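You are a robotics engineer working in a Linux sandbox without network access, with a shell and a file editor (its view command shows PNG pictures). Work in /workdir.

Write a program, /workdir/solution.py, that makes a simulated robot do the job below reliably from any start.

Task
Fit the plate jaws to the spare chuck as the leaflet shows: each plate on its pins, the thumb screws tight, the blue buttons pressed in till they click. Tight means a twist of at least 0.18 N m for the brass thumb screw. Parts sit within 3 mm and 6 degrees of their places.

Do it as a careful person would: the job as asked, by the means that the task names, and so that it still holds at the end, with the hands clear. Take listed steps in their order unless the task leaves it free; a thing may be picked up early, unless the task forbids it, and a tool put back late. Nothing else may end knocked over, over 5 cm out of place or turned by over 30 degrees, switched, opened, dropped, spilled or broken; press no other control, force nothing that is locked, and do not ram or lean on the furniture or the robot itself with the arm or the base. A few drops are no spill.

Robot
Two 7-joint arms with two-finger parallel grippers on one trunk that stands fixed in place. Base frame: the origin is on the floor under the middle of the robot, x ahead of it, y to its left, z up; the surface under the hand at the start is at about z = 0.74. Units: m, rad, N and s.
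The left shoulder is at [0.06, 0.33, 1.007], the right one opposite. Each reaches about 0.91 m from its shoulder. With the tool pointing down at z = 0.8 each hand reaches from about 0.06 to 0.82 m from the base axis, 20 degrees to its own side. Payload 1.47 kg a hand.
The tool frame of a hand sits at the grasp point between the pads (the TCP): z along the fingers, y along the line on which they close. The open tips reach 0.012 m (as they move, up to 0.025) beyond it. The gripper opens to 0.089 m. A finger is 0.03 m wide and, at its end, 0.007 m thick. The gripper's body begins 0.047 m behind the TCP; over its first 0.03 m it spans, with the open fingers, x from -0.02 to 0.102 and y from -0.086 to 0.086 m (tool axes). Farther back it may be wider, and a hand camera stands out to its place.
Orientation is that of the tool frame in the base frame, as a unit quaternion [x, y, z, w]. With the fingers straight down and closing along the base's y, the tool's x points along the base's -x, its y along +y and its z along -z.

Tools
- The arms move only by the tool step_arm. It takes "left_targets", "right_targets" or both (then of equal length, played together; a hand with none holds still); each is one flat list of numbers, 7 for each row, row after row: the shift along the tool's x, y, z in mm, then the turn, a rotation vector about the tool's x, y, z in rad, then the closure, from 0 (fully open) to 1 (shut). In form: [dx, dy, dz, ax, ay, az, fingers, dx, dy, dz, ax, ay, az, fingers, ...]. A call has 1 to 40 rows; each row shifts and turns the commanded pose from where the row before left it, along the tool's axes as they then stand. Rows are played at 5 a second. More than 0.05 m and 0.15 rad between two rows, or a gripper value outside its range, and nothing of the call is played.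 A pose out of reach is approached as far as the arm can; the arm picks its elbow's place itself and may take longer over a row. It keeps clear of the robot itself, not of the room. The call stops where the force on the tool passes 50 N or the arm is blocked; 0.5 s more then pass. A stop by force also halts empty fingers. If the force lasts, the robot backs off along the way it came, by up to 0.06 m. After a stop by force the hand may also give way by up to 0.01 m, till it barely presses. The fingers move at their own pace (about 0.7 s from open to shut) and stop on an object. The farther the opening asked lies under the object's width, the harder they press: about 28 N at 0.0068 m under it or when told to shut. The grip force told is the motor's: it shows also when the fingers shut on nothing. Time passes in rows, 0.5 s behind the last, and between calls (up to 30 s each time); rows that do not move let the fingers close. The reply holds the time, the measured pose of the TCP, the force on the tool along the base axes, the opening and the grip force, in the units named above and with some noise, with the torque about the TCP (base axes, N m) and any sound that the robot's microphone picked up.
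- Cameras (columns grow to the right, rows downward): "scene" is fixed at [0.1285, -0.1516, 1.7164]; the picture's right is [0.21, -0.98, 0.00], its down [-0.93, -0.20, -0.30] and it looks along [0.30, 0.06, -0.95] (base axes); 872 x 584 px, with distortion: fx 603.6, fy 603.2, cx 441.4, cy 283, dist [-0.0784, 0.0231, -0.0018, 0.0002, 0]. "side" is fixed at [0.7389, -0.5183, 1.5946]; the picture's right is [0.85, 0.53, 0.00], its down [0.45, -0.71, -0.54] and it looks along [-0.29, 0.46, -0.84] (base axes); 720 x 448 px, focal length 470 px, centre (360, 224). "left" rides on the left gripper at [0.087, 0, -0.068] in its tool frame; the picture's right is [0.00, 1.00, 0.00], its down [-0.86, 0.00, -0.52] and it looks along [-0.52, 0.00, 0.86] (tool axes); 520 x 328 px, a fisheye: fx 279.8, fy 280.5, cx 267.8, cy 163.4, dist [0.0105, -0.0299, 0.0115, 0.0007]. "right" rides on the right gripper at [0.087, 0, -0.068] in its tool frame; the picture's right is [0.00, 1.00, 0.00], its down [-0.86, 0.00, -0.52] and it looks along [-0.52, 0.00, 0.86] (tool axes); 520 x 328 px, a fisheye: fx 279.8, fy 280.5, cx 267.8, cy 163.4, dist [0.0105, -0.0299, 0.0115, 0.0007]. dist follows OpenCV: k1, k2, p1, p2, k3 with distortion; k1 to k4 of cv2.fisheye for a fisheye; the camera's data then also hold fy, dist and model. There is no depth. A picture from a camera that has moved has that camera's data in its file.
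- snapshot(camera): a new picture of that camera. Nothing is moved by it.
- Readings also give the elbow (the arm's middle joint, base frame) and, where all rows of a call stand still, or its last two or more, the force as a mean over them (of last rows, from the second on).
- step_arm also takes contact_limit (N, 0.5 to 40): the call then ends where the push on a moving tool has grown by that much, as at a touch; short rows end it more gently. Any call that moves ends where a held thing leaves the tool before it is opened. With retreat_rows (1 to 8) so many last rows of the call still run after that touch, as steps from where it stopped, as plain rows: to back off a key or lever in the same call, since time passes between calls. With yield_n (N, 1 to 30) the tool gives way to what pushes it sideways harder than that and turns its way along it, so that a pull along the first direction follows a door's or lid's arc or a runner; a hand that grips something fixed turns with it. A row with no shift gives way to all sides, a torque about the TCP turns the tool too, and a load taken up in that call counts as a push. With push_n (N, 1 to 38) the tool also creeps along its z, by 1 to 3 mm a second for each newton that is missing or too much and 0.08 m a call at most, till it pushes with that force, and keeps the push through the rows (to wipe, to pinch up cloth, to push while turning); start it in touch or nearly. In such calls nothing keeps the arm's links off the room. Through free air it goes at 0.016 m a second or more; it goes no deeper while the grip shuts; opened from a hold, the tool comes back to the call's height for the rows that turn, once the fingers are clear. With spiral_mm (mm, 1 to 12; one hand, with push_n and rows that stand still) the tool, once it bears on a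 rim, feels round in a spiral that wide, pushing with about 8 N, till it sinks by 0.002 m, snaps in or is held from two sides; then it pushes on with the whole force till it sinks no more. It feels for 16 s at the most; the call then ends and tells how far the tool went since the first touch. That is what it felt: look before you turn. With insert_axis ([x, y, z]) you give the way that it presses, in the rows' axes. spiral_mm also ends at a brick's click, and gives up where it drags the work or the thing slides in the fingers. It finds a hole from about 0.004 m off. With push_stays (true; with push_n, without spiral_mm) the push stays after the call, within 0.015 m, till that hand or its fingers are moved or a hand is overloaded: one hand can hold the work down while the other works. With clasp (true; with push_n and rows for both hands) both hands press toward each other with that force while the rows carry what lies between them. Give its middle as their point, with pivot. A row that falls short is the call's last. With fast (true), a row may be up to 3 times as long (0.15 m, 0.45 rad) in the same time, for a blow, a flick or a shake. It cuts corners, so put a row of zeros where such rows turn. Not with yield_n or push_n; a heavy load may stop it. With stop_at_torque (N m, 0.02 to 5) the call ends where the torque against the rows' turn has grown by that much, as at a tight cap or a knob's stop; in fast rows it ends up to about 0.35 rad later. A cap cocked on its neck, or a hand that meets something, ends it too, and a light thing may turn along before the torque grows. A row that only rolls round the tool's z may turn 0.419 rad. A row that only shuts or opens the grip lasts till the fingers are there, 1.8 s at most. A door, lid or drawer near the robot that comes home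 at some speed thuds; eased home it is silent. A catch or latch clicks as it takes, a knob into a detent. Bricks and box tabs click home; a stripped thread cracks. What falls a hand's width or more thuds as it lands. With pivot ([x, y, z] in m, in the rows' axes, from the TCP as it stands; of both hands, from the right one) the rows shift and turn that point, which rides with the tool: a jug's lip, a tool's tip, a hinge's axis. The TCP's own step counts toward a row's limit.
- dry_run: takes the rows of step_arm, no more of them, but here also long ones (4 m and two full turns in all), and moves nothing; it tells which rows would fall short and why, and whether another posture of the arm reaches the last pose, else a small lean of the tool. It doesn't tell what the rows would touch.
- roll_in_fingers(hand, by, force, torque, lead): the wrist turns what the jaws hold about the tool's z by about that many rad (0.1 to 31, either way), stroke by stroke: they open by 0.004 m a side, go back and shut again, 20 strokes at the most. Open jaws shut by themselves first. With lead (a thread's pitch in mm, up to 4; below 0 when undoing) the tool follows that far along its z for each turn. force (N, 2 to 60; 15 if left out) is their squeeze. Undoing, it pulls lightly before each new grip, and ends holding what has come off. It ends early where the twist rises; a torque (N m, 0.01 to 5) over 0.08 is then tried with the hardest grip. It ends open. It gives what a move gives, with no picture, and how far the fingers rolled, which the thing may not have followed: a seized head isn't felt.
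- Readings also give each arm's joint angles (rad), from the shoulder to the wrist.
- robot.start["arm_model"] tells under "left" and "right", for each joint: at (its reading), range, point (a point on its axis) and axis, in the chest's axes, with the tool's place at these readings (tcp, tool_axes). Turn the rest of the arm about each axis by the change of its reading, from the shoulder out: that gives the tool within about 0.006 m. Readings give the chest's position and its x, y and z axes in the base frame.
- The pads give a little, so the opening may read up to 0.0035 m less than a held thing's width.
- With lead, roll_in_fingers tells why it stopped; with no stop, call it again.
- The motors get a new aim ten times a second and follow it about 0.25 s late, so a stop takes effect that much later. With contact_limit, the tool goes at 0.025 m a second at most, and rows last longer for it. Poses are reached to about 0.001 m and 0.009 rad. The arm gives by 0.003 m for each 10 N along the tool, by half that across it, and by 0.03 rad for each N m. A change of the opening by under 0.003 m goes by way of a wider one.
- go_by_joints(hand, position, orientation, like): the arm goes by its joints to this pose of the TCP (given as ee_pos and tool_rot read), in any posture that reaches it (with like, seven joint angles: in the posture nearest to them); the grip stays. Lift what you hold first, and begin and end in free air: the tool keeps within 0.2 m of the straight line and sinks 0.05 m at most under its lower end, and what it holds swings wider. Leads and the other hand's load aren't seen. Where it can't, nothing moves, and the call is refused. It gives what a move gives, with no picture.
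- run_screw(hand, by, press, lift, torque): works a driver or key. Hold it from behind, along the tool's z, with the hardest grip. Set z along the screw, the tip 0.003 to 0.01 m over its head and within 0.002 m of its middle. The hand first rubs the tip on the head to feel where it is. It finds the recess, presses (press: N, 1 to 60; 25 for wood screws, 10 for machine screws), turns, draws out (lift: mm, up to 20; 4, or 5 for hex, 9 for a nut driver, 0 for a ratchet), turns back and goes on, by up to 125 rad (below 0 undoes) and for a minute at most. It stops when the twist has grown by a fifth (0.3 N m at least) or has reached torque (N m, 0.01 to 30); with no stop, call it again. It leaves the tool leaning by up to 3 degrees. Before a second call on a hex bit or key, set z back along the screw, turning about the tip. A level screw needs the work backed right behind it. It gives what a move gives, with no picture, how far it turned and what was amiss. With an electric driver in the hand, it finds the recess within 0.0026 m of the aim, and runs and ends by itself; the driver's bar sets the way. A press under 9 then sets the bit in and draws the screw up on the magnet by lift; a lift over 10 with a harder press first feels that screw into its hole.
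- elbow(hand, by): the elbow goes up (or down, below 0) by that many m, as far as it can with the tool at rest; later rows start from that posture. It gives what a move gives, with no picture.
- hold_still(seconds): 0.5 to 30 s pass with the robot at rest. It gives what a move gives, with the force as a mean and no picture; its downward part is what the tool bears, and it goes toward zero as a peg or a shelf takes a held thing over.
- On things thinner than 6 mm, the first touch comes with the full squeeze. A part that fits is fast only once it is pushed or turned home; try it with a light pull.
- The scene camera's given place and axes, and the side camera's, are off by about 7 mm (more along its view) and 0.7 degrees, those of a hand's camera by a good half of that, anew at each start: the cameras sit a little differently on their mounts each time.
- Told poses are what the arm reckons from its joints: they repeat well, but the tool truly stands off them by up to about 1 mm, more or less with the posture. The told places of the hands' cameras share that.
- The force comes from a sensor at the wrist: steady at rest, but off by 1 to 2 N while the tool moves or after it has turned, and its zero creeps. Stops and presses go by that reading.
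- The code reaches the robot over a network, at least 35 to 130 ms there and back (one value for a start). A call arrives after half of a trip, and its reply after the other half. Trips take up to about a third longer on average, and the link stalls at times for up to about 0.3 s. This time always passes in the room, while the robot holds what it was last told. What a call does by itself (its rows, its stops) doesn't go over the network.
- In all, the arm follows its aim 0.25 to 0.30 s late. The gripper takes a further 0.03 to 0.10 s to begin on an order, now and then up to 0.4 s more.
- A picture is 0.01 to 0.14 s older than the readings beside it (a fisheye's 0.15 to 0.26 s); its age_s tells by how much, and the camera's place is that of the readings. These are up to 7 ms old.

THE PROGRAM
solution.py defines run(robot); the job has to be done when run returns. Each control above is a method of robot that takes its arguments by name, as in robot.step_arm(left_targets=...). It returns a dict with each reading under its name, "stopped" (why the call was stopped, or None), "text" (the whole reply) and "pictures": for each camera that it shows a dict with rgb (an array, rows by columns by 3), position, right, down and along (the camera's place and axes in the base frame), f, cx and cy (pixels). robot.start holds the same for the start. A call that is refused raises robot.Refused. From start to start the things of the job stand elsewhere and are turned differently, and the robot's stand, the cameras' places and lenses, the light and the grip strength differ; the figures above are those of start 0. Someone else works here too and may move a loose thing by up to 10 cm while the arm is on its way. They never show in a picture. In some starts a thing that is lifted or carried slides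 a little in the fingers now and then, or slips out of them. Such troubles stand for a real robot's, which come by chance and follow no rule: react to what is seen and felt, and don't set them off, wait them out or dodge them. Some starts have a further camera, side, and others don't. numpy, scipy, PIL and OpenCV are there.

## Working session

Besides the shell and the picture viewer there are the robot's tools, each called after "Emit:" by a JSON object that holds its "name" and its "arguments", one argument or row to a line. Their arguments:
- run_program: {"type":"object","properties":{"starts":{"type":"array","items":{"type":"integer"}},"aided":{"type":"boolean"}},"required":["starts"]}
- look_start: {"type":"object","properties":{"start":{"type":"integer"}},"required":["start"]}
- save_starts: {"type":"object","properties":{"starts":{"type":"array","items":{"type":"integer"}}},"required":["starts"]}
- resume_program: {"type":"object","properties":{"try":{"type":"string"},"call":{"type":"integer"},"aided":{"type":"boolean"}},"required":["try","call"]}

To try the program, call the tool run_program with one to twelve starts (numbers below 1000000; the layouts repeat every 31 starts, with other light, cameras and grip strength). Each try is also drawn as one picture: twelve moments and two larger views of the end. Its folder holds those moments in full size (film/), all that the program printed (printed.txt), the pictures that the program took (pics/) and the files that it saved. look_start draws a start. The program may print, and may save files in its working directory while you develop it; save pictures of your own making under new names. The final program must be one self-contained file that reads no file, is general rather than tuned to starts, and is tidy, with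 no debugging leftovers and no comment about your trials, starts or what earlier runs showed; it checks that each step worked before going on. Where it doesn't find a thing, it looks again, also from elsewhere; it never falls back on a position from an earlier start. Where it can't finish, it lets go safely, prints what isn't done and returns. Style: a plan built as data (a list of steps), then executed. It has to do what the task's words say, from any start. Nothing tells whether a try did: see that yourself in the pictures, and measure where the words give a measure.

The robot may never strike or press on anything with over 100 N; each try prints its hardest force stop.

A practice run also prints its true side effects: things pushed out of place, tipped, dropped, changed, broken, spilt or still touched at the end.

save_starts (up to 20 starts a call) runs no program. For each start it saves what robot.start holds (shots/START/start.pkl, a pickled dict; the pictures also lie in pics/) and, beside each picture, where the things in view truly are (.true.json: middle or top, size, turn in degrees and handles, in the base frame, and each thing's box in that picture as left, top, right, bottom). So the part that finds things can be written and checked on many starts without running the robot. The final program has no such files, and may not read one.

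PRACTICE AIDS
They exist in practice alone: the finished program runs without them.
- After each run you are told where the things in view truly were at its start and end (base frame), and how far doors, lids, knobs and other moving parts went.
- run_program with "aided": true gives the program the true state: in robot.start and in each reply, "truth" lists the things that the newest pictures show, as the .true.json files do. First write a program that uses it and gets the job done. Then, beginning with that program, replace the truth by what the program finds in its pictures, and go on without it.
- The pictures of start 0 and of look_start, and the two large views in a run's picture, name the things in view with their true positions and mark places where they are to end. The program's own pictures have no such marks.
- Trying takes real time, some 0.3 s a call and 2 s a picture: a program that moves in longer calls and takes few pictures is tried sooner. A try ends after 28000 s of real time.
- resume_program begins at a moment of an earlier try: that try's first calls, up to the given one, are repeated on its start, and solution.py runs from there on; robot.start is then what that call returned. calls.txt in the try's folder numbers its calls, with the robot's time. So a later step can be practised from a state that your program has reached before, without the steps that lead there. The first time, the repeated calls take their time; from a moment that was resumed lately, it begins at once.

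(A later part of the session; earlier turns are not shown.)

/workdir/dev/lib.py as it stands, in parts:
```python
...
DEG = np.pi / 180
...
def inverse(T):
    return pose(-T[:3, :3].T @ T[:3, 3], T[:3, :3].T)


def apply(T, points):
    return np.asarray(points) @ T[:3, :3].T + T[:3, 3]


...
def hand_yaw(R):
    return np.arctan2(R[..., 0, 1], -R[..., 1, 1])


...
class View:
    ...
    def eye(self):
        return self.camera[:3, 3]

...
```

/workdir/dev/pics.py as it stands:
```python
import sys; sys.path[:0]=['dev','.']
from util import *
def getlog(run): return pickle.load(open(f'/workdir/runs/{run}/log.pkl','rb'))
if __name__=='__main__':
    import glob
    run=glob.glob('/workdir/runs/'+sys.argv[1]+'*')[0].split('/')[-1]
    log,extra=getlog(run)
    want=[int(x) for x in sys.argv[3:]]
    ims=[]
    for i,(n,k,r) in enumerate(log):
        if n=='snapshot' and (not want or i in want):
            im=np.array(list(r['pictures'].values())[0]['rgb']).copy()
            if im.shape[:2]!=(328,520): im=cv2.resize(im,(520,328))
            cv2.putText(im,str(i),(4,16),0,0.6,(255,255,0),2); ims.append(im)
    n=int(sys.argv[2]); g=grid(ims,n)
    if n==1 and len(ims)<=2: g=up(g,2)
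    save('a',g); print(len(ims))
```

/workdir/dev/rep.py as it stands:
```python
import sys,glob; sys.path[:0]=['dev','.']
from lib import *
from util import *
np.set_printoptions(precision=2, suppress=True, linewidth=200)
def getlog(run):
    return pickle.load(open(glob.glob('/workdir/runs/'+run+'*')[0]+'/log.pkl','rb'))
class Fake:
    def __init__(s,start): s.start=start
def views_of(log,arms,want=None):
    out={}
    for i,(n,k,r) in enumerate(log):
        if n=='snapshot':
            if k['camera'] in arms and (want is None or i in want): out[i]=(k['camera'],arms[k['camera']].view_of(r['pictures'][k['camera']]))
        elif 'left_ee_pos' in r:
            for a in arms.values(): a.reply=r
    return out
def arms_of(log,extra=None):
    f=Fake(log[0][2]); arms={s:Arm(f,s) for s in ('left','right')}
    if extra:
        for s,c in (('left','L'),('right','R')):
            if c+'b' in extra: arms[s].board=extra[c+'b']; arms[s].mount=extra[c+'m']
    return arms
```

```bash
cd /workdir; head -c 9000 runs/026_start5/printed.txt
```

```text
Done: find the board
[32]   stock: 15 views, 4 plates, 4 screws, 8 buttons, 8.3s
        new bu[-156.1   -9.1   17. ] lean 0 h -180
        new bu[-157.9   63.8   17.5] lean 0 h -180
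        new bu[125.4  60.1  28.8] lean 0 h -180
        new bu[138.4   6.1  28.8] lean 0 h -180
        new bu[-115.    -1.1   29.1] lean 0 h -180
        new bu[-104.7  -82.2   28.8] lean 0 h -180
        new bu[ 93.3 -24.   28.9] lean 0 h -180
        new bu[-151.9  -64.2   16.6] lean 0 h -180
        new th[  22.6 -272.    40.2] lean 0 h -180
        new th[  91.6 -275.2   39.4] lean 0 h -180
        new th[129.3 -73.9  40.1] lean 0 h -180
        new th[ 41.4 -97.2  39.9] lean 0 h -180
Done: find the plates, screws and buttons
[32]   carry bu[ 93.3 -24.   28.9] lean 0 h -180 | right w20 risk 8.7 bend 0 x -8 d 5.5 yaw 0 tilt 0 roll 0 -> bu[ -99.6 -239.1   36.8] lean 0 h -180 t 39.0
[35]     confirm ok share 0.89 shift [-0.09 -0.89 -0.08] ang 6.3
[36]     feel 5N left 0.8 F [-0.1 -0.2  0.4] gap 28.7
[38]     feel 10N left 0.8 F [ 0.1 -0.1 -0.3] gap 20.1
[38]     took gap 20.1 force 20.2 q [ 2.71 -0.75 -2.21  1.81 -0.72  0.97  0.81]
[40]     in hand share 0.87 shift [-0.85  0.18 -0.15] ang 5.3 tip [ 0.73  0.18 -0.22]
   [42] step_arm stopped=stopped in row 4 (right hand): the force on the tool changed by as much as was asked; the commanded pose now lies on the row's line, as far along as the tool got heard=None
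[42]     feel 3N left 4.0 F [-0.5  0.1  0.1] gap 20.1
   [43] step_arm stopped=stopped in row 2 (right hand): it sank and bears again, or is held from two sides; the commanded pose is now the measured one heard=None
[46]     confirm ok share 0.93 shift [-0.74 -1.32 -0.03] ang 6.6
Done: stand awkward screws and buttons in the racks
[49]     plate off [ 0.39 -0.73  0.23] [-0.    0.    0.11]
[50]     feel 5N left 0.2 F [0.2 0.3 0.1] gap 72.9
[52]     feel 10N left 0.6 F [ 0.2 -0.1 -1.3] gap 54.8
[52]     took gap 54.8 force 20.1 q [ 1.42  0.35 -0.73  2.22  0.36  0.68  0.43]
[54]     plate off [ 0.11 -0.06  0.26] [-0.23 -0.06 -0.04]
[56]     plate off [-0.01  0.04  0.01] [ 0.12 -0.12  0.02]
[58]     feel 12N left 5.5 F [-3.    1.79  7.2 ] gap 54.8
[64]     plate off [-0.6  -0.31  0.66] [0.09 0.2  0.04]
Done: set a plate on the pins of the left jaw
[66]     plate off [0.46 0.12 0.57] [-0.   -0.   -0.81]
[67]     feel 5N left 0.7 F [ 0.1 -0.2 -0. ] gap 73.6
[69]     feel 10N left 0.7 F [-0.2 -0.2 -1.6] gap 54.8
[69]     took gap 54.8 force 19.9 q [ 1.24  0.17 -0.71  2.43  0.19  0.59  0.38]
[71]     plate off [0.2  0.1  1.28] [ 0.02 -0.4   0.16]
[73]     plate off [0.01 0.15 0.14] [ 0.18 -0.    0.03]
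[75]     feel 12N left 5.4 F [-0.7   0.99  6.2 ] gap 54.8
[81]     plate off [-0.33 -0.26  0.35] [ 0.16  0.26 -0.39]
Done: set a plate on the pins of the right jaw
[83]     plate off [ 0.27  0.08 -0.14] [ 0.   -0.   -0.08]
[84]     feel 5N left 1.1 F [-0.2 -0.1  0. ] gap 73.6
[86]     feel 10N left 0.4 F [-0.3  0.1 -1.6] gap 54.8
[86]     took gap 54.8 force 19.9 q [ 0.92  0.57 -0.6   1.87  0.43  0.83  0.1 ]
[88]     plate off [ 0.17 -0.84  0.64] [ 0.3  -0.23  0.04]
[90]     plate off [-0.04 -0.3  -0.29] [-0.31 -0.04 -0.12]
[92]     feel 12N left 6.0 F [-3.1   4.19  8.21] gap 54.8
[98]     plate off [-0.2   0.75  0.87] [-0.13 -0.03  0.39]
Done: set a plate on the pins of the far jaw
[100]     plate off [ 0.05 -0.37 -0.26] [ 0.    0.   -0.16]
[101]     feel 5N left 0.6 F [-0.2  0.1  0.4] gap 73.6
[103]     feel 10N left 0.5 F [ 0.1  0.  -1.5] gap 54.8
[103]     took gap 54.8 force 19.8 q [ 0.98  0.68 -0.54  1.68  0.43  0.9   0.27]
[105]     plate off [ 0.17 -0.1   0.73] [-0.02 -0.23 -0.  ]
[107]     plate off [0.04 0.08 0.08] [0.08 0.09 0.04]
[109]     feel 12N left 5.1 F [-2.5   2.99  7.3 ] gap 54.8
[115]     plate off [-0.39  0.81 -0.41] [-1.05 -0.25  0.14]
Done: set a plate on the pins of the near jaw
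[115]   carry th[ 41.4 -97.2  39.9] lean 0 h -180 | right w26 risk 8.1 bend 10 x -12 d 5.5 yaw -74 tilt -10 roll 0 -> th[ 0.  54.  99.3] lean 0 h -180 t 108.7
[118]     confirm ok share 0.86 shift [-0.57 -1.32  0.11] ang 2.3
[119]     feel 5N left 0.9 F [ 0.   0.1 -0.2] gap 35.3
[121]     feel 10N left 1.1 F [ 0.3 -0.  -0.4] gap 26.1
[121]     took gap 26.1 force 19.8 q [ 1.03  0.45 -0.93  2.13  0.72  0.89  0.95]
[123]     in hand share 0.83 shift [-1.45  0.11  0.63] ang 0.4 tip [-1.27  0.11  0.59]
   [125] step_arm stopped=stopped in row 5 (right hand): the force on the tool changed by as much as was asked; the commanded pose now lies on the row's line, as far along as the tool got heard=None
[125]     feel 3N left 0.7 F [-0.1 -0.1 -0.1] gap 26.1
[129]     confirm ok share 0.86 shift [ 0.49 -0.31 -0.1 ] ang 1.4
[130]     feel 5N left 0.9 F [ 0.5 -0.4  0. ] gap 34.7
[143]     twist held 0.270
tighten a thumb screw in the left plate: row 2 steps farther than a row can; nothing moved
[153]   stock: 3 views, 2 plates, 4 screws, 9 buttons, 1.8s
        new bu[146.   60.1  21.5] lean 81 h 172
        new bu[-160.1   62.6   14.9] lean 4 h -9
        new th[ 0.  54.2 93.5] lean 0 h -180
        new th[128.9 -72.3  42.6] lean 0 h -180
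[156]     confirm ok share 0.74 shift [ 0.42  0.02 -0.11] ang 0.5
[157]     feel 5N left 1.0 F [-0.3 -0.2 -0.1] gap 35.3
   [158] step_arm stopped=None heard=thud
tighten a thumb screw in the left plate: the screw does not get tight
[180]   stock: 3 views, 3 plates, 4 screws, 9 buttons, 1.8s
        new th[129.4 -74.4  38.8] lean 0 h -180
        new th[ 0.5 53.1 93.5] lean 0 h -180
[183]     confirm ok share 0.80 shift [-0.49  0.36 -0.07] ang 3.2
[184]     feel 5N left 1.0 F [-0.1 -0.3  0.1] gap 35.6
[190]     twist held 0.300
tighten a thumb screw in the left plate: row 2 steps farther than a row can; nothing moved
[200]   stock: 3 views, 3 plates, 4 screws, 9 buttons, 1.8s
        new th[ 0.7 53.6 92.8] lean 0 h -180
[203]     confirm ok share 0.79 shift [-0.24  0.25 -0.09] ang 1.3
[204]     feel 5N left 0.6 F [ 0.2  0.2 -0. ] gap 35.6
[210]     twist held 0.302
tighten a thumb screw in the left plate: row 2 steps farther than a row can; nothing moved
[220]   stock: 3 views, 3 plates, 4 screws, 9 buttons, 1.9s
        new th[ 0.5 53.4 92.9] lean 0 h -180
[223]     confirm ok share 0.81 shift [-0.08  0.16 -0.04] ang 2.2
[224]     feel 5N left 0.8 F [ 0.2  0.1 -0. ] gap 34.7
[230]     twist held 0.310
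tighten a thumb screw in the left plate: row 2 steps farther than a row can; nothing moved
[240]   stock: 3 views, 3 plates, 4 screws, 9 buttons, 1.9s
        new th[ 0.9 53.3 93.4] lean 0 h -180
[243]     confirm ok share 0.78 shift [-0.3   0.27 -0.07] ang 2.5
[244]     feel 5N left 0.7 F [-0.1 -0.2  0.1] gap 35.3
tighten a thumb screw in the left plate: the screw does not get tight
[267]   stock: 3 views, 3 plates, 4 screws, 9 buttons, 1.9s
        new bu[-157.8   -0.6   14.4] lean 125 h -176
        new th[ 1.5 52.3 92.8] lean 0 h -180
[270]     confirm ok share 0.79 shift [-0.23  0.29 -0.06] ang 2.6
[271]     feel 5N left 1.1 F [-0.4 -0.4 -0.2] gap 34.7
[277]     twist held 0.282
tighten a thumb screw in the left plate: row 2 steps farther than a row can; nothing moved
[287]   stock: 3 views, 3 plates, 4 screws, 9 buttons, 1.9s
        new th[ 1.1 52.6 92.4] lean 0 h -180
[290]     confirm ok share 0.79 shift [ 0.32  0.45 -0.04] ang 1.3
[291]     feel 5N left 0.4 F [0.2 0.2 0.1] gap 34.7
[297]     twist held 0.292
tighten a thumb screw in the left plate: row 2 steps farther than a row can; nothing moved
Not done:
  tighten a thumb screw in the left plate
  tighten a thumb screw in the right plate
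  tighten a thumb screw in the far plate
  tighten a thumb screw in the near plate
  press button 1 into the far plate
  press button 2 into the far plate
  press button 1 into the right plate
  press button 2 into the right plate
  press button 1 into the left plate
  press button 2 into the left plate
  press button 1 into the near plate
  press button 2 into the near plate
sim t 797.1 cpu 35
calls 303 real 1278
```

View /workdir/runs/026_start5/film.png

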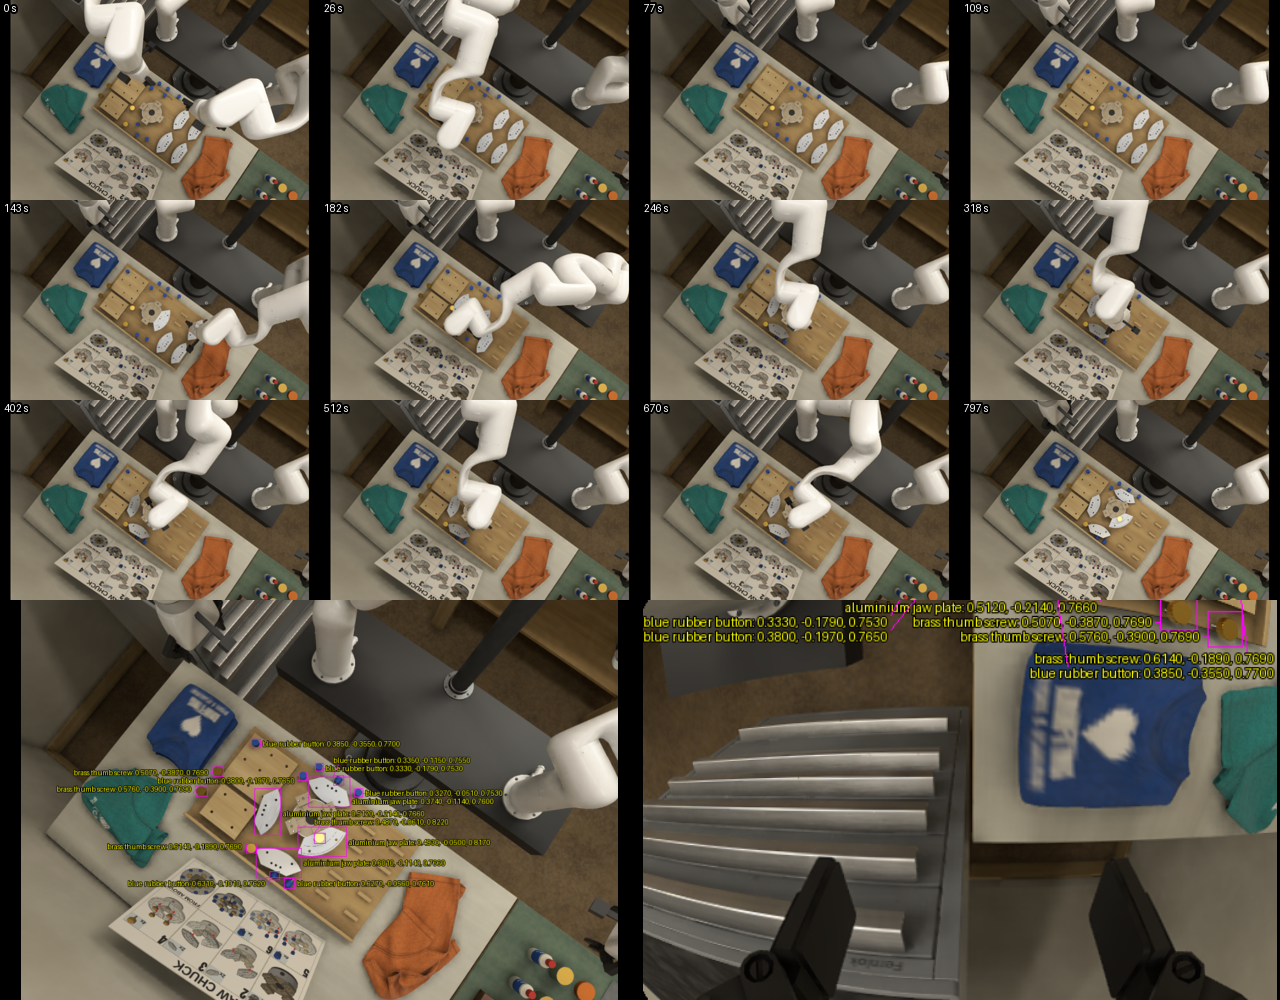

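```bash
cd /workdir && python dev/pics.py 026_start5 3 115 123 129 148 150 152 156 183 270; python - <<'E'
import sys; sys.path[:0]=['dev']
from rep import *
log,ex=getlog('026_start5')
for i in range(124,160):
    n,k,r=log[i]
    if 'right_ee_pos' in r:
        R=Rotation.from_quat(r['right_tool_rot']).as_matrix()
        print(i,n,len(k.get('right_targets',[]))//7,r['t'],np.array(r['right_ee_pos'])*1e3,'yaw %.0f'%(hand_yaw(R)/DEG),r['right_ft_force'],r['right_ft_torque'],r['right_finger_gap'],np.array(r['right_joint angles']),r.get('heard'))
E
```

```text
6
124 step_arm 2 236.0 [499.2 -52.6 871.9] yaw 30 [-0.2, 0.9, -0.2] [-0.14, -0.02, 0.06] 0.0261 [ 1.09  0.47 -0.63  1.76  0.29  1.19 -0.17] None
125 step_arm 5 237.8 [499.  -52.  855.4] yaw 30 [-0.1, -0.1, -0.1] [0.05, 0.01, 0.0] 0.0261 [ 1.08  0.5  -0.61  1.78  0.3   1.15 -0.17] None
126 step_arm 1 238.8 [499.  -52.  855.4] yaw 30 [-0.1, -0.4, -0.3] [0.05, -0.01, 0.0] 0.0347 [ 1.08  0.5  -0.61  1.78  0.3   1.15 -0.17] None
127 step_arm 5 240.4 [499.1 -52.2 905.8] yaw 30 [0.4, -0.4, -0.1] [0.06, 0.06, -0.01] 0.0347 [ 1.09  0.43 -0.62  1.72  0.25  1.26 -0.14] None
128 step_arm 25 246.0 [485.2 -60.  903.3] yaw 176 [1.0, -2.0, -1.5] [0.42, 0.09, -0.2] 0.0347 [ 0.87  0.19 -0.32  2.01  0.08  0.95 -2.56] None
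130 step_arm 12 249.0 [484.8 -60.3 852. ] yaw 176 [0.5, -0.4, 0.0] [0.05, 0.06, -0.01] 0.0347 [ 0.9   0.27 -0.35  2.08  0.12  0.81 -2.58] None
131 step_arm 15 252.8 [484.9 -60.4 851.4] yaw -111 [0.0, 0.2, 0.7] [-0.22, 0.02, 0.09] 0.0257 [ 1.6   0.55 -1.14  2.04  0.62  0.95  2.06] None
132 step_arm 29 259.9 [484.9 -60.3 851.5] yaw -111 [1.0, -1.6, 0.7] [-0.18, -0.06, 0.13] 0.0257 [ 1.6   0.55 -1.14  2.04  0.62  0.95  2.07] None
133 step_arm 29 267.0 [485.1 -60.1 851.8] yaw -111 [-1.8, 0.4, 3.4] [-0.2, -0.06, 0.13] 0.0261 [ 1.59  0.54 -1.13  2.04  0.61  0.95  2.07] None
134 step_arm 29 274.0 [484.9 -60.3 851.7] yaw -111 [0.5, -0.3, 0.5] [-0.27, -0.07, 0.09] 0.0261 [ 1.59  0.53 -1.12  2.04  0.6   0.94  2.08] None
135 step_arm 29 281.2 [485.  -60.1 851.3] yaw -111 [-1.0, 0.9, 0.6] [-0.19, -0.04, 0.09] 0.0257 [ 1.58  0.53 -1.11  2.05  0.6   0.93  2.07] None
136 step_arm 29 288.3 [484.7 -60.8 851.1] yaw -111 [-1.9, -2.8, 1.0] [-0.23, -0.02, 0.12] 0.0257 [ 1.58  0.53 -1.11  2.04  0.59  0.94  2.09] None
137 step_arm 29 295.5 [485.  -60.3 851.5] yaw -111 [-0.9, 0.6, 0.7] [-0.21, -0.06, 0.08] 0.0261 [ 1.57  0.51 -1.1   2.05  0.58  0.93  2.09] None
138 step_arm 29 302.6 [485.6 -59.7 852. ] yaw -111 [-2.1, 0.6, 3.3] [-0.17, -0.01, 0.22] 0.0261 [ 1.57  0.51 -1.09  2.04  0.57  0.93  2.09] None
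139 step_arm 1 303.4 [485.5 -59.8 852. ] yaw -111 [1.7, 2.1, 2.8] [-0.21, -0.1, 0.27] 0.0261 [ 1.57  0.51 -1.09  2.05  0.58  0.93  2.1 ] None
140 step_arm 1 304.2 [485.5 -59.8 852. ] yaw -112 [-0.2, 1.0, 3.9] [-0.23, -0.08, 0.28] 0.0261 [ 1.57  0.51 -1.1   2.05  0.58  0.93  2.12] None
141 step_arm 1 304.9 [485.5 -59.8 851.9] yaw -114 [0.1, 1.1, 3.4] [-0.26, -0.1, 0.27] 0.0261 [ 1.57  0.52 -1.1   2.05  0.58  0.93  2.14] None
142 step_arm 1 305.7 [485.5 -59.8 851.9] yaw -115 [1.2, 1.2, 1.5] [-0.25, -0.06, 0.26] 0.0261 [ 1.58  0.52 -1.1   2.05  0.59  0.93  2.16] None
143 step_arm 1 306.5 [485.5 -59.9 851.9] yaw -116 [-0.6, 0.7, 1.0] [-0.25, -0.09, 0.27] 0.0261 [ 1.58  0.52 -1.11  2.05  0.59  0.93  2.18] None
144 step_arm 1 307.3 [485.5 -59.8 851.9] yaw -116 [-0.6, 1.0, 0.6] [-0.22, -0.07, 0.22] 0.0261 [ 1.58  0.52 -1.11  2.05  0.59  0.93  2.18] None
145 step_arm 1 308.3 [485.5 -59.8 851.9] yaw -116 [-0.7, 1.0, 0.5] [-0.23, -0.06, 0.1] 0.0347 [ 1.58  0.52 -1.11  2.05  0.59  0.93  2.18] None
146 step_arm 5 309.9 [485.1 -59.7 901.3] yaw -122 [-0.4, 0.7, 0.4] [-0.16, -0.02, 0.09] 0.0347 [ 1.67  0.45 -1.23  2.    0.5   1.03  2.33] None
147 step_arm 2 310.9 [485.8 -59.8 902.4] yaw -116 [-0.5, 0.8, 0.4] [-0.19, -0.05, 0.1] 0.0347 [ 1.65  0.44 -1.2   1.99  0.48  1.03  2.25] None
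148 step_arm 33 318.1 [485.2 -51.8 906.9] yaw 90 [-0.8, 1.3, 0.9] [-0.33, -0.06, 0.11] 0.0888 [ 1.19  0.16 -0.7   2.1   0.39  0.85 -1.31] None
150 step_arm 18 322.4 [494.3 -59.5 907.4] yaw 0 [-1.6, 1.8, 1.3] [-0.41, -0.1, 0.15] 0.0888 [ 1.48  0.15 -0.91  2.17  0.01  0.7   0.59] None
152 step_arm 18 326.7 [486.1 -67.4 907. ] yaw -90 [-1.1, 1.1, 0.6] [-0.23, -0.09, 0.18] 0.0888 [ 1.56  0.45 -1.06  1.89  0.23  1.14  1.98] None
154 step_arm 40 337.4 [484.3 -60.3 903.7] yaw 176 [0.3, 0.1, -0.3] [-0.03, 0.05, -0.01] 0.0353 [ 1.04  0.2  -0.5   2.01  0.12  0.96 -2.58] None
155 step_arm 1 338.1 [484.3 -60.3 903.6] yaw 176 [0.3, 0.0, -0.5] [-0.02, 0.05, -0.01] 0.0353 [ 1.05  0.2  -0.5   2.01  0.12  0.96 -2.58] None
157 step_arm 12 341.2 [484.2 -60.2 852.4] yaw 176 [-0.3, -0.2, -0.1] [0.03, -0.06, 0.0] 0.0353 [ 1.06  0.29 -0.52  2.07  0.2   0.83 -2.64] None
158 step_arm 15 345.0 [485.  -60.5 852.3] yaw -111 [-0.4, -0.5, 3.6] [-0.29, -0.18, 0.24] 0.0257 [ 1.71  0.75 -1.32  2.01  0.84  1.09  1.93] thud
159 step_arm 29 352.4 [484.9 -60.4 852. ] yaw -111 [0.2, -0.2, 3.2] [-0.18, -0.07, 0.22] 0.0257 [ 1.71  0.74 -1.31  2.02  0.83  1.07  1.93] None
```

View /workdir/v/a.png

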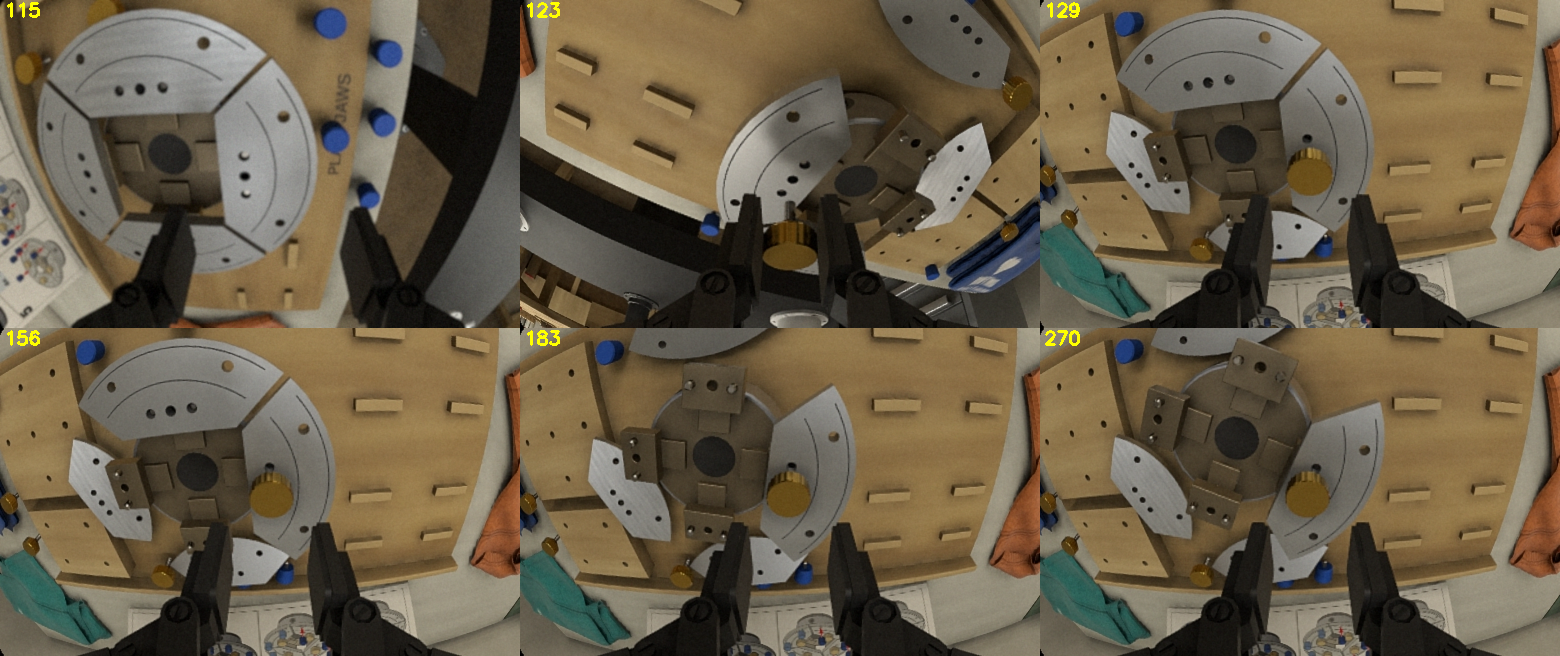

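```bash
cd /workdir && python dev/pics.py 026_start5 3 64 81 98 105 115 118; python - <<'E'
import sys; sys.path[:0]=['dev']
from rep import *
log,ex=getlog('026_start5')
for i in list(range(108,124)):
    n,k,r=log[i]
    if 'right_ee_pos' in r:
        s='right' if 'right_targets' in k else 'left'
        R=Rotation.from_quat(r[s+'_tool_rot']).as_matrix()
        print(i,s,len(k.get(s+'_targets',[]))//7,r['t'],(inverse(ex['Rb'])@np.r_[r[s+'_ee_pos'],1])[:3]*1e3,'yaw %.0f'%(hand_yaw(R)/DEG),r[s+'_ft_force'],r[s+'_ft_torque'],r[s+'_finger_gap'],r.get('heard'))
E
```

```text
6
108 left 2 205.5 [-67.82  -1.01 107.7 ] yaw -90 [-0.4, 0.1, 0.8] [-0.01, -0.06, 0.0] 0.0548 None
109 left 5 207.1 [-67.32  -1.63  94.6 ] yaw -90 [-2.5, 3.0, 7.3] [0.07, 0.02, 0.03] 0.0548 None
110 left 2 208.1 [-67.42  -2.03  94.7 ] yaw -90 [-3.6, 1.1, -1.4] [-0.01, 0.07, 0.05] 0.0548 None
111 left 2 209.0 [-67.32  -2.13  94.6 ] yaw -90 [-6.5, 3.4, 3.9] [0.02, 0.13, 0.1] 0.0548 None
112 left 1 210.4 [-67.32  -2.13  94.7 ] yaw -90 [0.1, 0.0, 0.0] [0.0, 0.01, 0.0] 0.0597 None
113 left 1 211.4 [-67.32  -2.13  94.6 ] yaw -90 [0.0, 0.2, -0.2] [-0.03, -0.01, 0.0] 0.0683 None
114 left 5 213.0 [-67.23  -1.86 144.8 ] yaw -90 [-0.1, 0.1, -0.1] [-0.01, -0.01, 0.01] 0.0683 None
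116 left 21 218.1 [-182.29  614.34  289.69] yaw -90 [0.2, 0.1, 0.2] [-0.01, 0.03, 0.0] 0.0683 None
117 right 28 224.3 [  44.57 -112.22  105.55] yaw -75 [0.4, -0.6, 0.2] [0.09, 0.03, -0.05] 0.0353 None
119 right 11 227.2 [  45.37 -112.79   56.15] yaw -75 [0.0, 0.1, -0.2] [-0.01, -0.01, 0.01] 0.0353 None
120 right 1 228.3 [  45.38 -112.69   56.15] yaw -75 [-0.1, 0.0, -0.4] [0.02, -0.01, 0.0] 0.0261 None
121 right 5 229.9 [  45.57 -112.26   75.15] yaw -75 [0.3, 0.0, -0.4] [-0.02, 0.03, 0.01] 0.0261 None
122 right 22 234.9 [ 12.59  61.49 142.92] yaw 30 [-0.4, 0.6, 0.0] [-0.08, -0.06, 0.05] 0.0261 None
```

View /workdir/v/a.png

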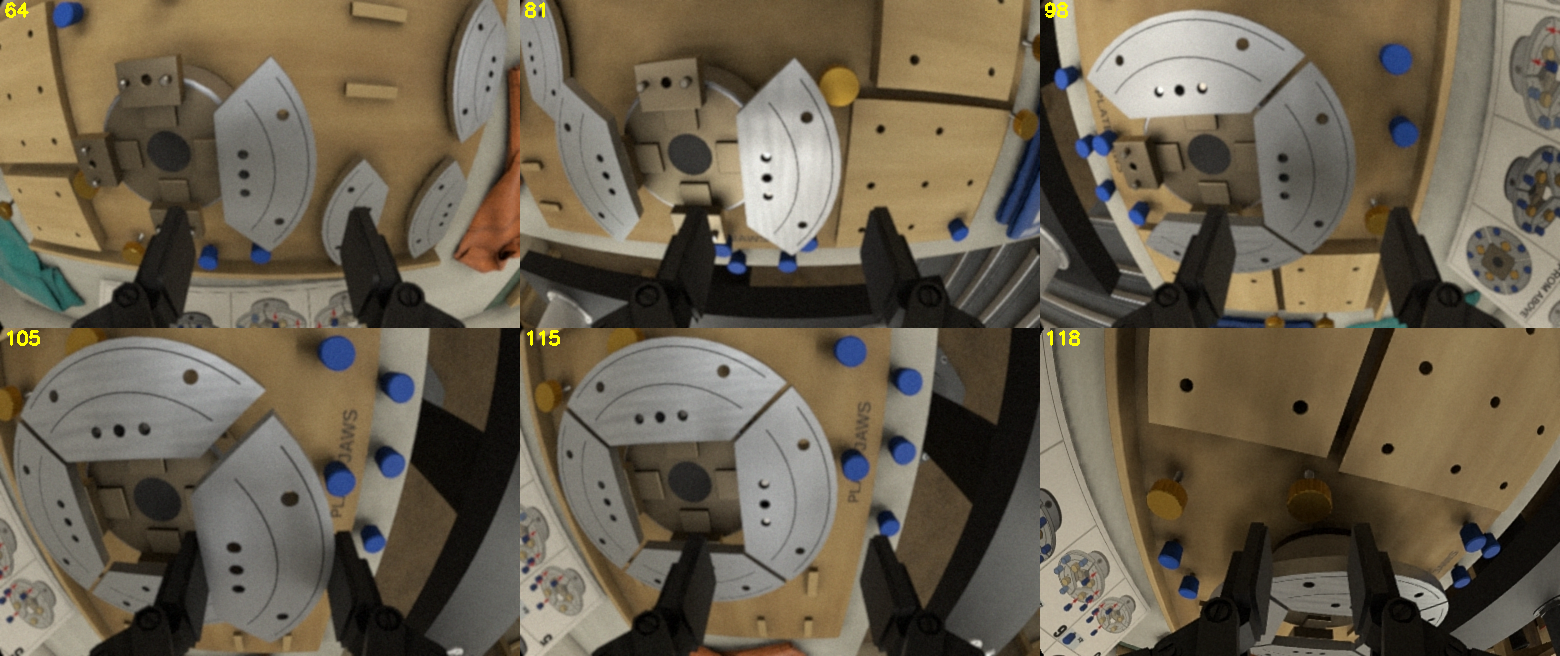

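```bash
cd /workdir && head -c 2500 runs/026_start11/printed.txt; echo; cut -c1-220 runs/026_start0/printed.txt | head -80; cat > dev/joints.py <<'E'
from rep import *
log,ex=getlog(sys.argv[1]); a,b=int(sys.argv[2]),int(sys.argv[3])
B=inverse(ex['Rb']) if 'Rb' in ex else np.eye(4)
for i in range(a,min(b+1,len(log))):
    n,k,r=log[i]
    if 'right_ee_pos' in r:
        s=k.get('hand') or ('right' if 'right_targets' in k else 'left')
        R=Rotation.from_quat(r[s+'_tool_rot']).as_matrix()
        print(i,s[0],len(k.get(s+'_targets',[]))//7,r['t'],apply(B,r[s+'_ee_pos']).round(4)*1e3,'yaw %.0f tilt %.0f'%(hand_yaw(R)/DEG,np.arcsin(R[2,0])/DEG),*( (r[s+'_ft_force'],r[s+'_ft_torque'],r[s+'_finger_gap']) if len(sys.argv)>4 else (np.array(r[s+'_joint angles']),np.array(r[s+'_elbow']))),(r['stopped'] or '')[14:75],r.get('heard') or '')
E
python dev/joints.py 026_start11 1 40
```

```text
Done: find the board
find the plates, screws and buttons: the left camera shows too few holes
[41]   stock: 3 views, 4 plates, 0 screws, 0 buttons, 2.6s
[47]   stock: 6 views, 4 plates, 0 screws, 1 buttons, 13.8s
        new bu[129.   -1.1  29.4] lean 0 h -180
[66]   stock: 15 views, 4 plates, 4 screws, 8 buttons, 17.9s
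        new bu[-148.9   19.7   17.4] lean 0 h -180
        new bu[-47.9  92.1  28.4] lean 0 h -180
        new bu[   0.5 -277.2   28.9] lean 0 h -180
        new bu[-134.8   83.6   29.2] lean 0 h -180
        new bu[134.4  -7.9  28.8] lean 0 h -180
        new bu[ 110.5 -255.2   28.7] lean 0 h -180
        new bu[ 151.5 -130.9   28.7] lean 0 h -180
        new bu[-122.5  -89.2   29. ] lean 0 h -180
        new th[-145.9 -238.4   26.9] lean 0 h -180
        new th[ -91.6 -279.4   39.3] lean 0 h -180
        new th[  62.6 -249.3   44.6] lean 0 h -180
        new th[-136.6 -157.3   39.4] lean 0 h -180
   [67] step_arm stopped=stopped in row 27 (right hand): the arm was blocked (forearm on something outside); the commanded pose is now the measured one heard=None
find the plates, screws and buttons: the right arm was stopped: stopped in row 27 (right hand): the arm was blocked (forearm on something outside); the commanded pose is now the measured one
   [89] step_arm stopped=stopped in row 17 (right hand): the arm was blocked (forearm on something outside); the commanded pose is now the measured one heard=None
find the plates, screws and buttons: the right arm was stopped: stopped in row 17 (right hand): the arm was blocked (forearm on something outside); the commanded pose is now the measured one
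   [93] step_arm stopped=stopped in row 7 (right hand): the arm was blocked (forearm on something outside); the commanded pose is now the measured one heard=None
find the plates, screws and buttons: the right arm was stopped: stopped in row 7 (right hand): the arm was blocked (forearm on something outside); the commanded pose is now the measured one
   [97] step_arm stopped=stopped in row 6 (right hand): the arm was blocked (forearm on something outside); the commanded pose is now the measured one heard=None
find the plates, screws and buttons: the right arm was stopped: stopped in row 6 (right hand): the arm was blocked (forearm on something outside); the commanded pose is now the measured one
   [101] step_arm stopped=stopped in row 6 (right hand): the arm was blocked (forearm on something outside); the commanded pose is now the measured one heard=No
Done: find the board
[32]   stock: 15 views, 4 plates, 4 screws, 8 buttons, 7.8s
        new bu[-161.8 -236.1    8.9] lean 84 h -1
        new bu[ -10.4 -279.3   28.4] lean 0 h -180
        new bu[ -88.9 -303.2    9. ] lean 180 h 0
        new bu[-162.5   -9.7    8.9] lean 83 h 0
        new bu[-161.6 -133.3   16.7] lean 0 h -180
        new bu[134.3 -50.9  28.9] lean 0 h -180
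        new bu[  96.4 -108.    28.7] lean 0 h -180
        new bu[-161.5  -87.3    8.9] lean 84 h 2
        new th[-93.8  14.9  39.7] lean 0 h -180
        new th[  48.3 -304.3    6.9] lean 180 h 0
        new th[ 148.8 -192.1   39.7] lean 0 h -180
        new th[147.4 -92.9  26.5] lean 63 h -108
Done: find the plates, screws and buttons
[32]   carry bu[ -88.9 -303.2    9. ] lean 180 h 0 | right w20 risk 24.1 bend -160 x 0 d 0.5 yaw 90 tilt -20 roll 0 -> bu[  89.  -235.    47.8] lean 115 h 90 t 40.0
[35]     confirm ok share 0.80 shift [ 0.03 -0.54  0.02] ang 3.5
[36]     feel 5N left 0.6 F [-0.1  0.1 -0.1] gap 28.8
[38]     feel 10N left 0.7 F [ 0.1 -0.1 -0.2] gap 19.1
[38]     took gap 19.1 force 27.6 q [ 1.47 -0.95 -1.51  2.6  -1.4   1.35 -0.65]
[40]     feel 3N left 1.2 F [ 0.1 -0.1 -0.2] gap 19.1
[48]   stock: 3 views, 4 plates, 5 screws, 8 buttons, 2.1s
        new bu[  89.8 -229.3   44. ] lean 84 h 88
        new th[ 148.3 -101.9   37.3] lean 47 h -112
[48]   carry bu[-161.5  -87.1    8.9] lean 84 h 4 | right w20 risk 19.3 bend 90 x 4 d 3.5 yaw 4 tilt -5 roll 0 -> bu[ -73.  -249.    35.6] lean 90 h 90 t 119.3
[50]     confirm ok share 0.83 shift [-0.31 -0.13  0.02] ang 1.0
[51]     feel 5N left 0.6 F [-0.  -0.1  0.1] gap 29.2
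[53]     feel 10N left 1.0 F [-0.1  0.1 -0.3] gap 19.9
[53]     took gap 19.9 force 27.4 q [ 1.74 -0.78 -1.43  2.72 -0.96  0.95  1.07]
[55]     feel 3N left 0.9 F [0.  0.1 0.1] gap 19.9
[63]   stock: 3 views, 4 plates, 5 screws, 8 buttons, 1.9s
        new bu[ -71.5 -249.7   35.2] lean 83 h 91
[63]   carry bu[-162.    -9.8    9. ] lean 87 h 2 | right w20 risk 18.7 bend 90 x 0 d 5.5 yaw 2 tilt -2 roll 0 -> bu[-110.  -161.    35.6] lean 90 h 0 t 154.6
[65]     confirm ok share 0.88 shift [-0.53  0.16  0.02] ang 2.4
[66]     feel 5N left 1.2 F [ 0.1 -0.2  0.2] gap 28.3
[68]     feel 10N left 0.9 F [-0.  -0.2  0. ] gap 19.9
[68]     took gap 19.9 force 28.2 q [ 2.08 -0.39 -1.52  2.66 -0.64  0.65  1.07]
[70]     feel 3N left 0.9 F [0.  0.2 0.1] gap 19.9
[78]   stock: 3 views, 4 plates, 5 screws, 8 buttons, 2.4s
        new bu[-109.2 -160.5   34.8] lean 81 h -2
[78]   carry bu[  89.9 -228.7   43.7] lean 98 h 98 | right w20 risk 17.8 bend 40 x -4 d -3.5 yaw 98 tilt 58 roll 0 -> bu[  60.4 -220.    46.1] lean 0 h -180 t 189.0
   [79] step_arm stopped=stopped in row 36 (right hand): the arm was blocked (forearm on something outside); the commanded pose is now the measured one heard=None
stand awkward screws and buttons in the racks: the right arm was stopped: stopped in row 36 (right hand): the arm was blocked (forearm on something outside); the commanded pose is now the measured one
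[82]   carry th[  48.4 -304.5    6. ] lean 180 h 0 | right w6 risk 20.2 bend 150 x -6 d -13.4 yaw -90 tilt 29 roll 0 -> th[-113.  -213.    39.9] lean 115 h 0 t 204.7
[84]     confirm ok share 0.51 shift [-1.12  0.49 -0.04] ang 3.9
[85]     feel 5N left 0.7 F [ 0.2 -0.  -0.3] gap 14.7
[87]     feel 10N left 0.9 F [-0.2 -0.  -0.6] gap 5.7
[87]     took gap 5.7 force 26.5 q [ 2.4  -0.48 -2.31  2.14 -1.07  1.05  2.36]
[89]     feel 3N left 0.5 F [ 0.  -0.  -0.9] gap 5.7
[91]   carry bu[  89.9 -228.7   43.7] lean 98 h 98 | right w20 risk 17.8 bend 40 x -4 d -3.5 yaw 98 tilt 58 roll 0 -> bu[  60.4 -220.    46.1] lean 0 h -180 t 230.7
   [92] step_arm stopped=stopped in row 26 (right hand): the arm was blocked (forearm on something outside); the commanded pose is now the measured one heard=None
stand awkward screws and buttons in the racks: the right arm was stopped: stopped in row 26 (right hand): the arm was blocked (forearm on something outside); the commanded pose is now the measured one
[95]   carry bu[  89.9 -228.7   43.7] lean 98 h 98 | right w20 risk 17.8 bend 40 x -4 d -3.5 yaw 98 tilt 58 roll 0 -> bu[  60.4 -220.    46.1] lean 0 h -180 t 240.8
   [96] step_arm stopped=stopped in row 20 (right hand): the arm was blocked (forearm on something outside); the commanded pose is now the measured one heard=None
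stand awkward screws and buttons in the racks: the right arm was stopped: stopped in row 20 (right hand): the arm was blocked (forearm on something outside); the commanded pose is now the measured one
[99]   carry bu[  89.9 -228.7   43.7] lean 98 h 98 | right w20 risk 17.8 bend 40 x -4 d -3.5 yaw 98 tilt 58 roll 0 -> bu[  60.4 -220.    46.1] lean 0 h -180 t 249.8
   [100] step_arm stopped=stopped in row 20 (right hand): the arm was blocked (forearm on something outside); the commanded pose is now the measured one heard=None
stand awkward screws and buttons in the racks: the right arm was stopped: stopped in row 20 (right hand): the arm was blocked (forearm on something outside); the commanded pose is now the measured one
[103]   carry bu[  89.9 -228.7   43.7] lean 98 h 98 | right w20 risk 17.8 bend 40 x -4 d -3.5 yaw 98 tilt 58 roll 0 -> bu[  60.4 -220.    46.1] lean 0 h -180 t 258.8
   [104] step_arm stopped=stopped in row 20 (right hand): the arm was blocked (forearm on something outside); the commanded pose is now the measured one heard=None
stand awkward screws and buttons in the racks: the right arm was stopped: stopped in row 20 (right hand): the arm was blocked (forearm on something outside); the commanded pose is now the measured one
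[107]   carry bu[  89.9 -228.7   43.7] lean 98 h 98 | right w20 risk 17.8 bend 40 x -4 d -3.5 yaw 98 tilt 58 roll 0 -> bu[  60.4 -220.    46.1] lean 0 h -180 t 267.8
   [108] step_arm stopped=stopped in row 19 (right hand): the arm was blocked (forearm on something outside); the commanded pose is now the measured one heard=None
stand awkward screws and buttons in the racks: the right arm was stopped: stopped in row 19 (right hand): the arm was blocked (forearm on something outside); the commanded pose is now the measured one
[111]   carry bu[  89.9 -228.7   43.7] lean 98 h 98 | right w20 risk 17.8 bend 40 x -4 d -3.5 yaw 98 tilt 58 roll 0 -> bu[  60.4 -220.    46.1] lean 0 h -180 t 276.4
   [112] step_arm stopped=stopped in row 19 (right hand): the arm was blocked (forearm on something outside); the commanded pose is now the measured one heard=None
stand awkward screws and buttons in the racks: the right arm was stopped: stopped in row 19 (right hand): the arm was blocked (forearm on something outside); the commanded pose is now the measured one
[115]   carry bu[  89.9 -228.7   43.7] lean 98 h 98 | right w20 risk 17.8 bend 40 x -4 d -3.5 yaw 98 tilt 58 roll 0 -> bu[  60.4 -220.    46.1] lean 0 h -180 t 285.1
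   [116] step_arm stopped=stopped in row 19 (right hand): the arm was blocked (forearm on something outside); the commanded pose is now the measured one heard=None
stand awkward screws and buttons in the racks: the right arm was stopped: stopped in row 19 (right hand): the arm was blocked (forearm on something outside); the commanded pose is now the measured one
Not done:
  stand awkward screws and buttons in the racks
  set a plate on the pins of the left jaw
  set a plate on the pins of the right jaw
  set a plate on the pins of the far jaw
  set a plate on the pins of the near jaw
  tighten a thumb screw in the left plate
  tighten a thumb screw in the right plate
  tighten a thumb screw in the far plate
  tighten a thumb screw in the near plate
1 l 0 2.3 [-86.4 515.1 289.8] yaw -90 tilt -0 [-0.58 -0.65 -0.02  2.43 -0.02  1.36 -2.17] [-0.05  0.26  1.27]  
2 r 18 7.0 [  17.  -249.4  195.2] yaw 90 tilt 25 [ 0.94 -0.62 -0.93  2.56 -0.06  0.95 -1.44] [ 0.01 -0.47  1.26]  
4 r 8 9.3 [ -72.5 -188.5  157.3] yaw 90 tilt 10 [ 0.83 -0.72 -0.49  2.83 -0.2   0.9  -1.01] [-0.03 -0.46  1.26]  
6 r 10 12.0 [ 108.  -188.2  157.6] yaw 90 tilt 10 [ 1.04  0.01 -0.82  2.26  0.23  0.85 -1.5 ] [ 0.11 -0.32  1.3 ]  
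8 r 10 14.7 [ 17.5 -38.2 205.6] yaw 90 tilt 25 [ 1.22 -0.27 -0.65  2.43  0.31  0.71 -1.23] [ 0.08 -0.38  1.3 ]  
10 r 18 19.0 [  82.4 -107.5  196.4] yaw 0 tilt 20 [ 0.57 -0.18 -0.05  2.44 -0.32  0.61  0.76] [ 0.06 -0.33  1.3 ]  
12 r 9 21.5 [ -68.3 -108.2  196.1] yaw 0 tilt 20 [ 0.71 -0.65  0.09  2.79 -0.27  0.77  0.96] [-0.05 -0.41  1.27]  
14 r 18 25.8 [ 98.  -28.5 186. ] yaw -90 tilt 10 [ 0.46  0.26  0.21  1.83 -0.21  1.17  2.33] [ 0.17 -0.27  1.28]  
16 r 10 28.6 [-72.1 -28.9 186.1] yaw -90 tilt 10 [ 0.56 -0.14  0.33  2.29 -0.07  1.12  2.49] [ 0.06 -0.31  1.3 ]  
18 r 10 31.3 [  18.5 -197.2  195.8] yaw -90 tilt 25 [ 0.37 -0.15  0.18  2.31 -0.37  1.24  2.27] [ 0.06 -0.32  1.3 ]  
20 r 30 39.2 [ -85.6 -485.2  289. ] yaw 90 tilt 0 [ 0.85 -1.28 -0.8   2.34 -0.79  1.85 -1.28] [-0.09 -0.56  1.13]  
21 l 13 42.4 [  8.2 219.9 208.1] yaw -90 tilt 25 [-0.24 -0.43  0.33  2.53  0.65  1.1  -1.85] [-0.01  0.29  1.29]  
23 l 11 45.3 [ -0.3 -30.2 179.4] yaw -90 tilt 20 [-0.05 -0.    0.83  2.27  0.41  0.66 -1.09] [0.1  0.29 1.3 ]  
25 l 18 49.6 [ 11.1  -1.  207.9] yaw 0 tilt 15 [-0.51 -0.23  1.33  2.21  0.03  0.81  0.82] [0.04 0.26 1.29]  
27 l 18 54.0 [  1.2 -21.6 181.3] yaw 90 tilt -0 [-1.04 -0.51  1.72  2.01  0.57  1.12  2.  ] [0.03 0.17 1.26]  
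29 l 7 56.1 [  1.4 -27.7 141. ] yaw 90 tilt 10 [-1.19 -0.68  1.88  1.89  0.56  1.21  2.04] [0.03 0.13 1.22]  
31 l 10 58.8 [ 10.9 155.7 207.4] yaw 90 tilt 20 [-0.84 -0.58  1.33  2.19  0.26  1.27  1.87] [-0.    0.18  1.26]  
33 l 1 59.9 [ 10.9 155.6 207.4] yaw 90 tilt 20 [-0.84 -0.58  1.33  2.19  0.26  1.27  1.87] [-0.    0.18  1.26]  
34 l 1 60.7 [ 10.9 155.6 207.4] yaw 90 tilt 20 [-0.84 -0.58  1.33  2.19  0.26  1.27  1.87] [-0.    0.18  1.26]  
35 l 5 62.3 [ 10.5 155.8 257.4] yaw 90 tilt 20 [-0.8  -0.59  1.23  2.09  0.23  1.4   1.85] [-0.01  0.19  1.26]  
36 l 8 64.5 [ 12.6 163.2 169.3] yaw 90 tilt 12 [-0.79 -0.52  1.28  2.33  0.35  1.09  1.82] [0.   0.2  1.27]  
38 l 18 68.8 [ 18.2 154.  169. ] yaw -0 tilt 12 [-0.21 -0.41  0.76  2.57  0.26  0.7   0.35] [-0.01  0.28  1.29]  
40 l 18 73.1 [  9.  147.9 169.4] yaw -90 tilt 12 [ 0.18 -0.27  0.26  2.52  0.36  0.83 -1.37] [0.03 0.32 1.3 ]  
```

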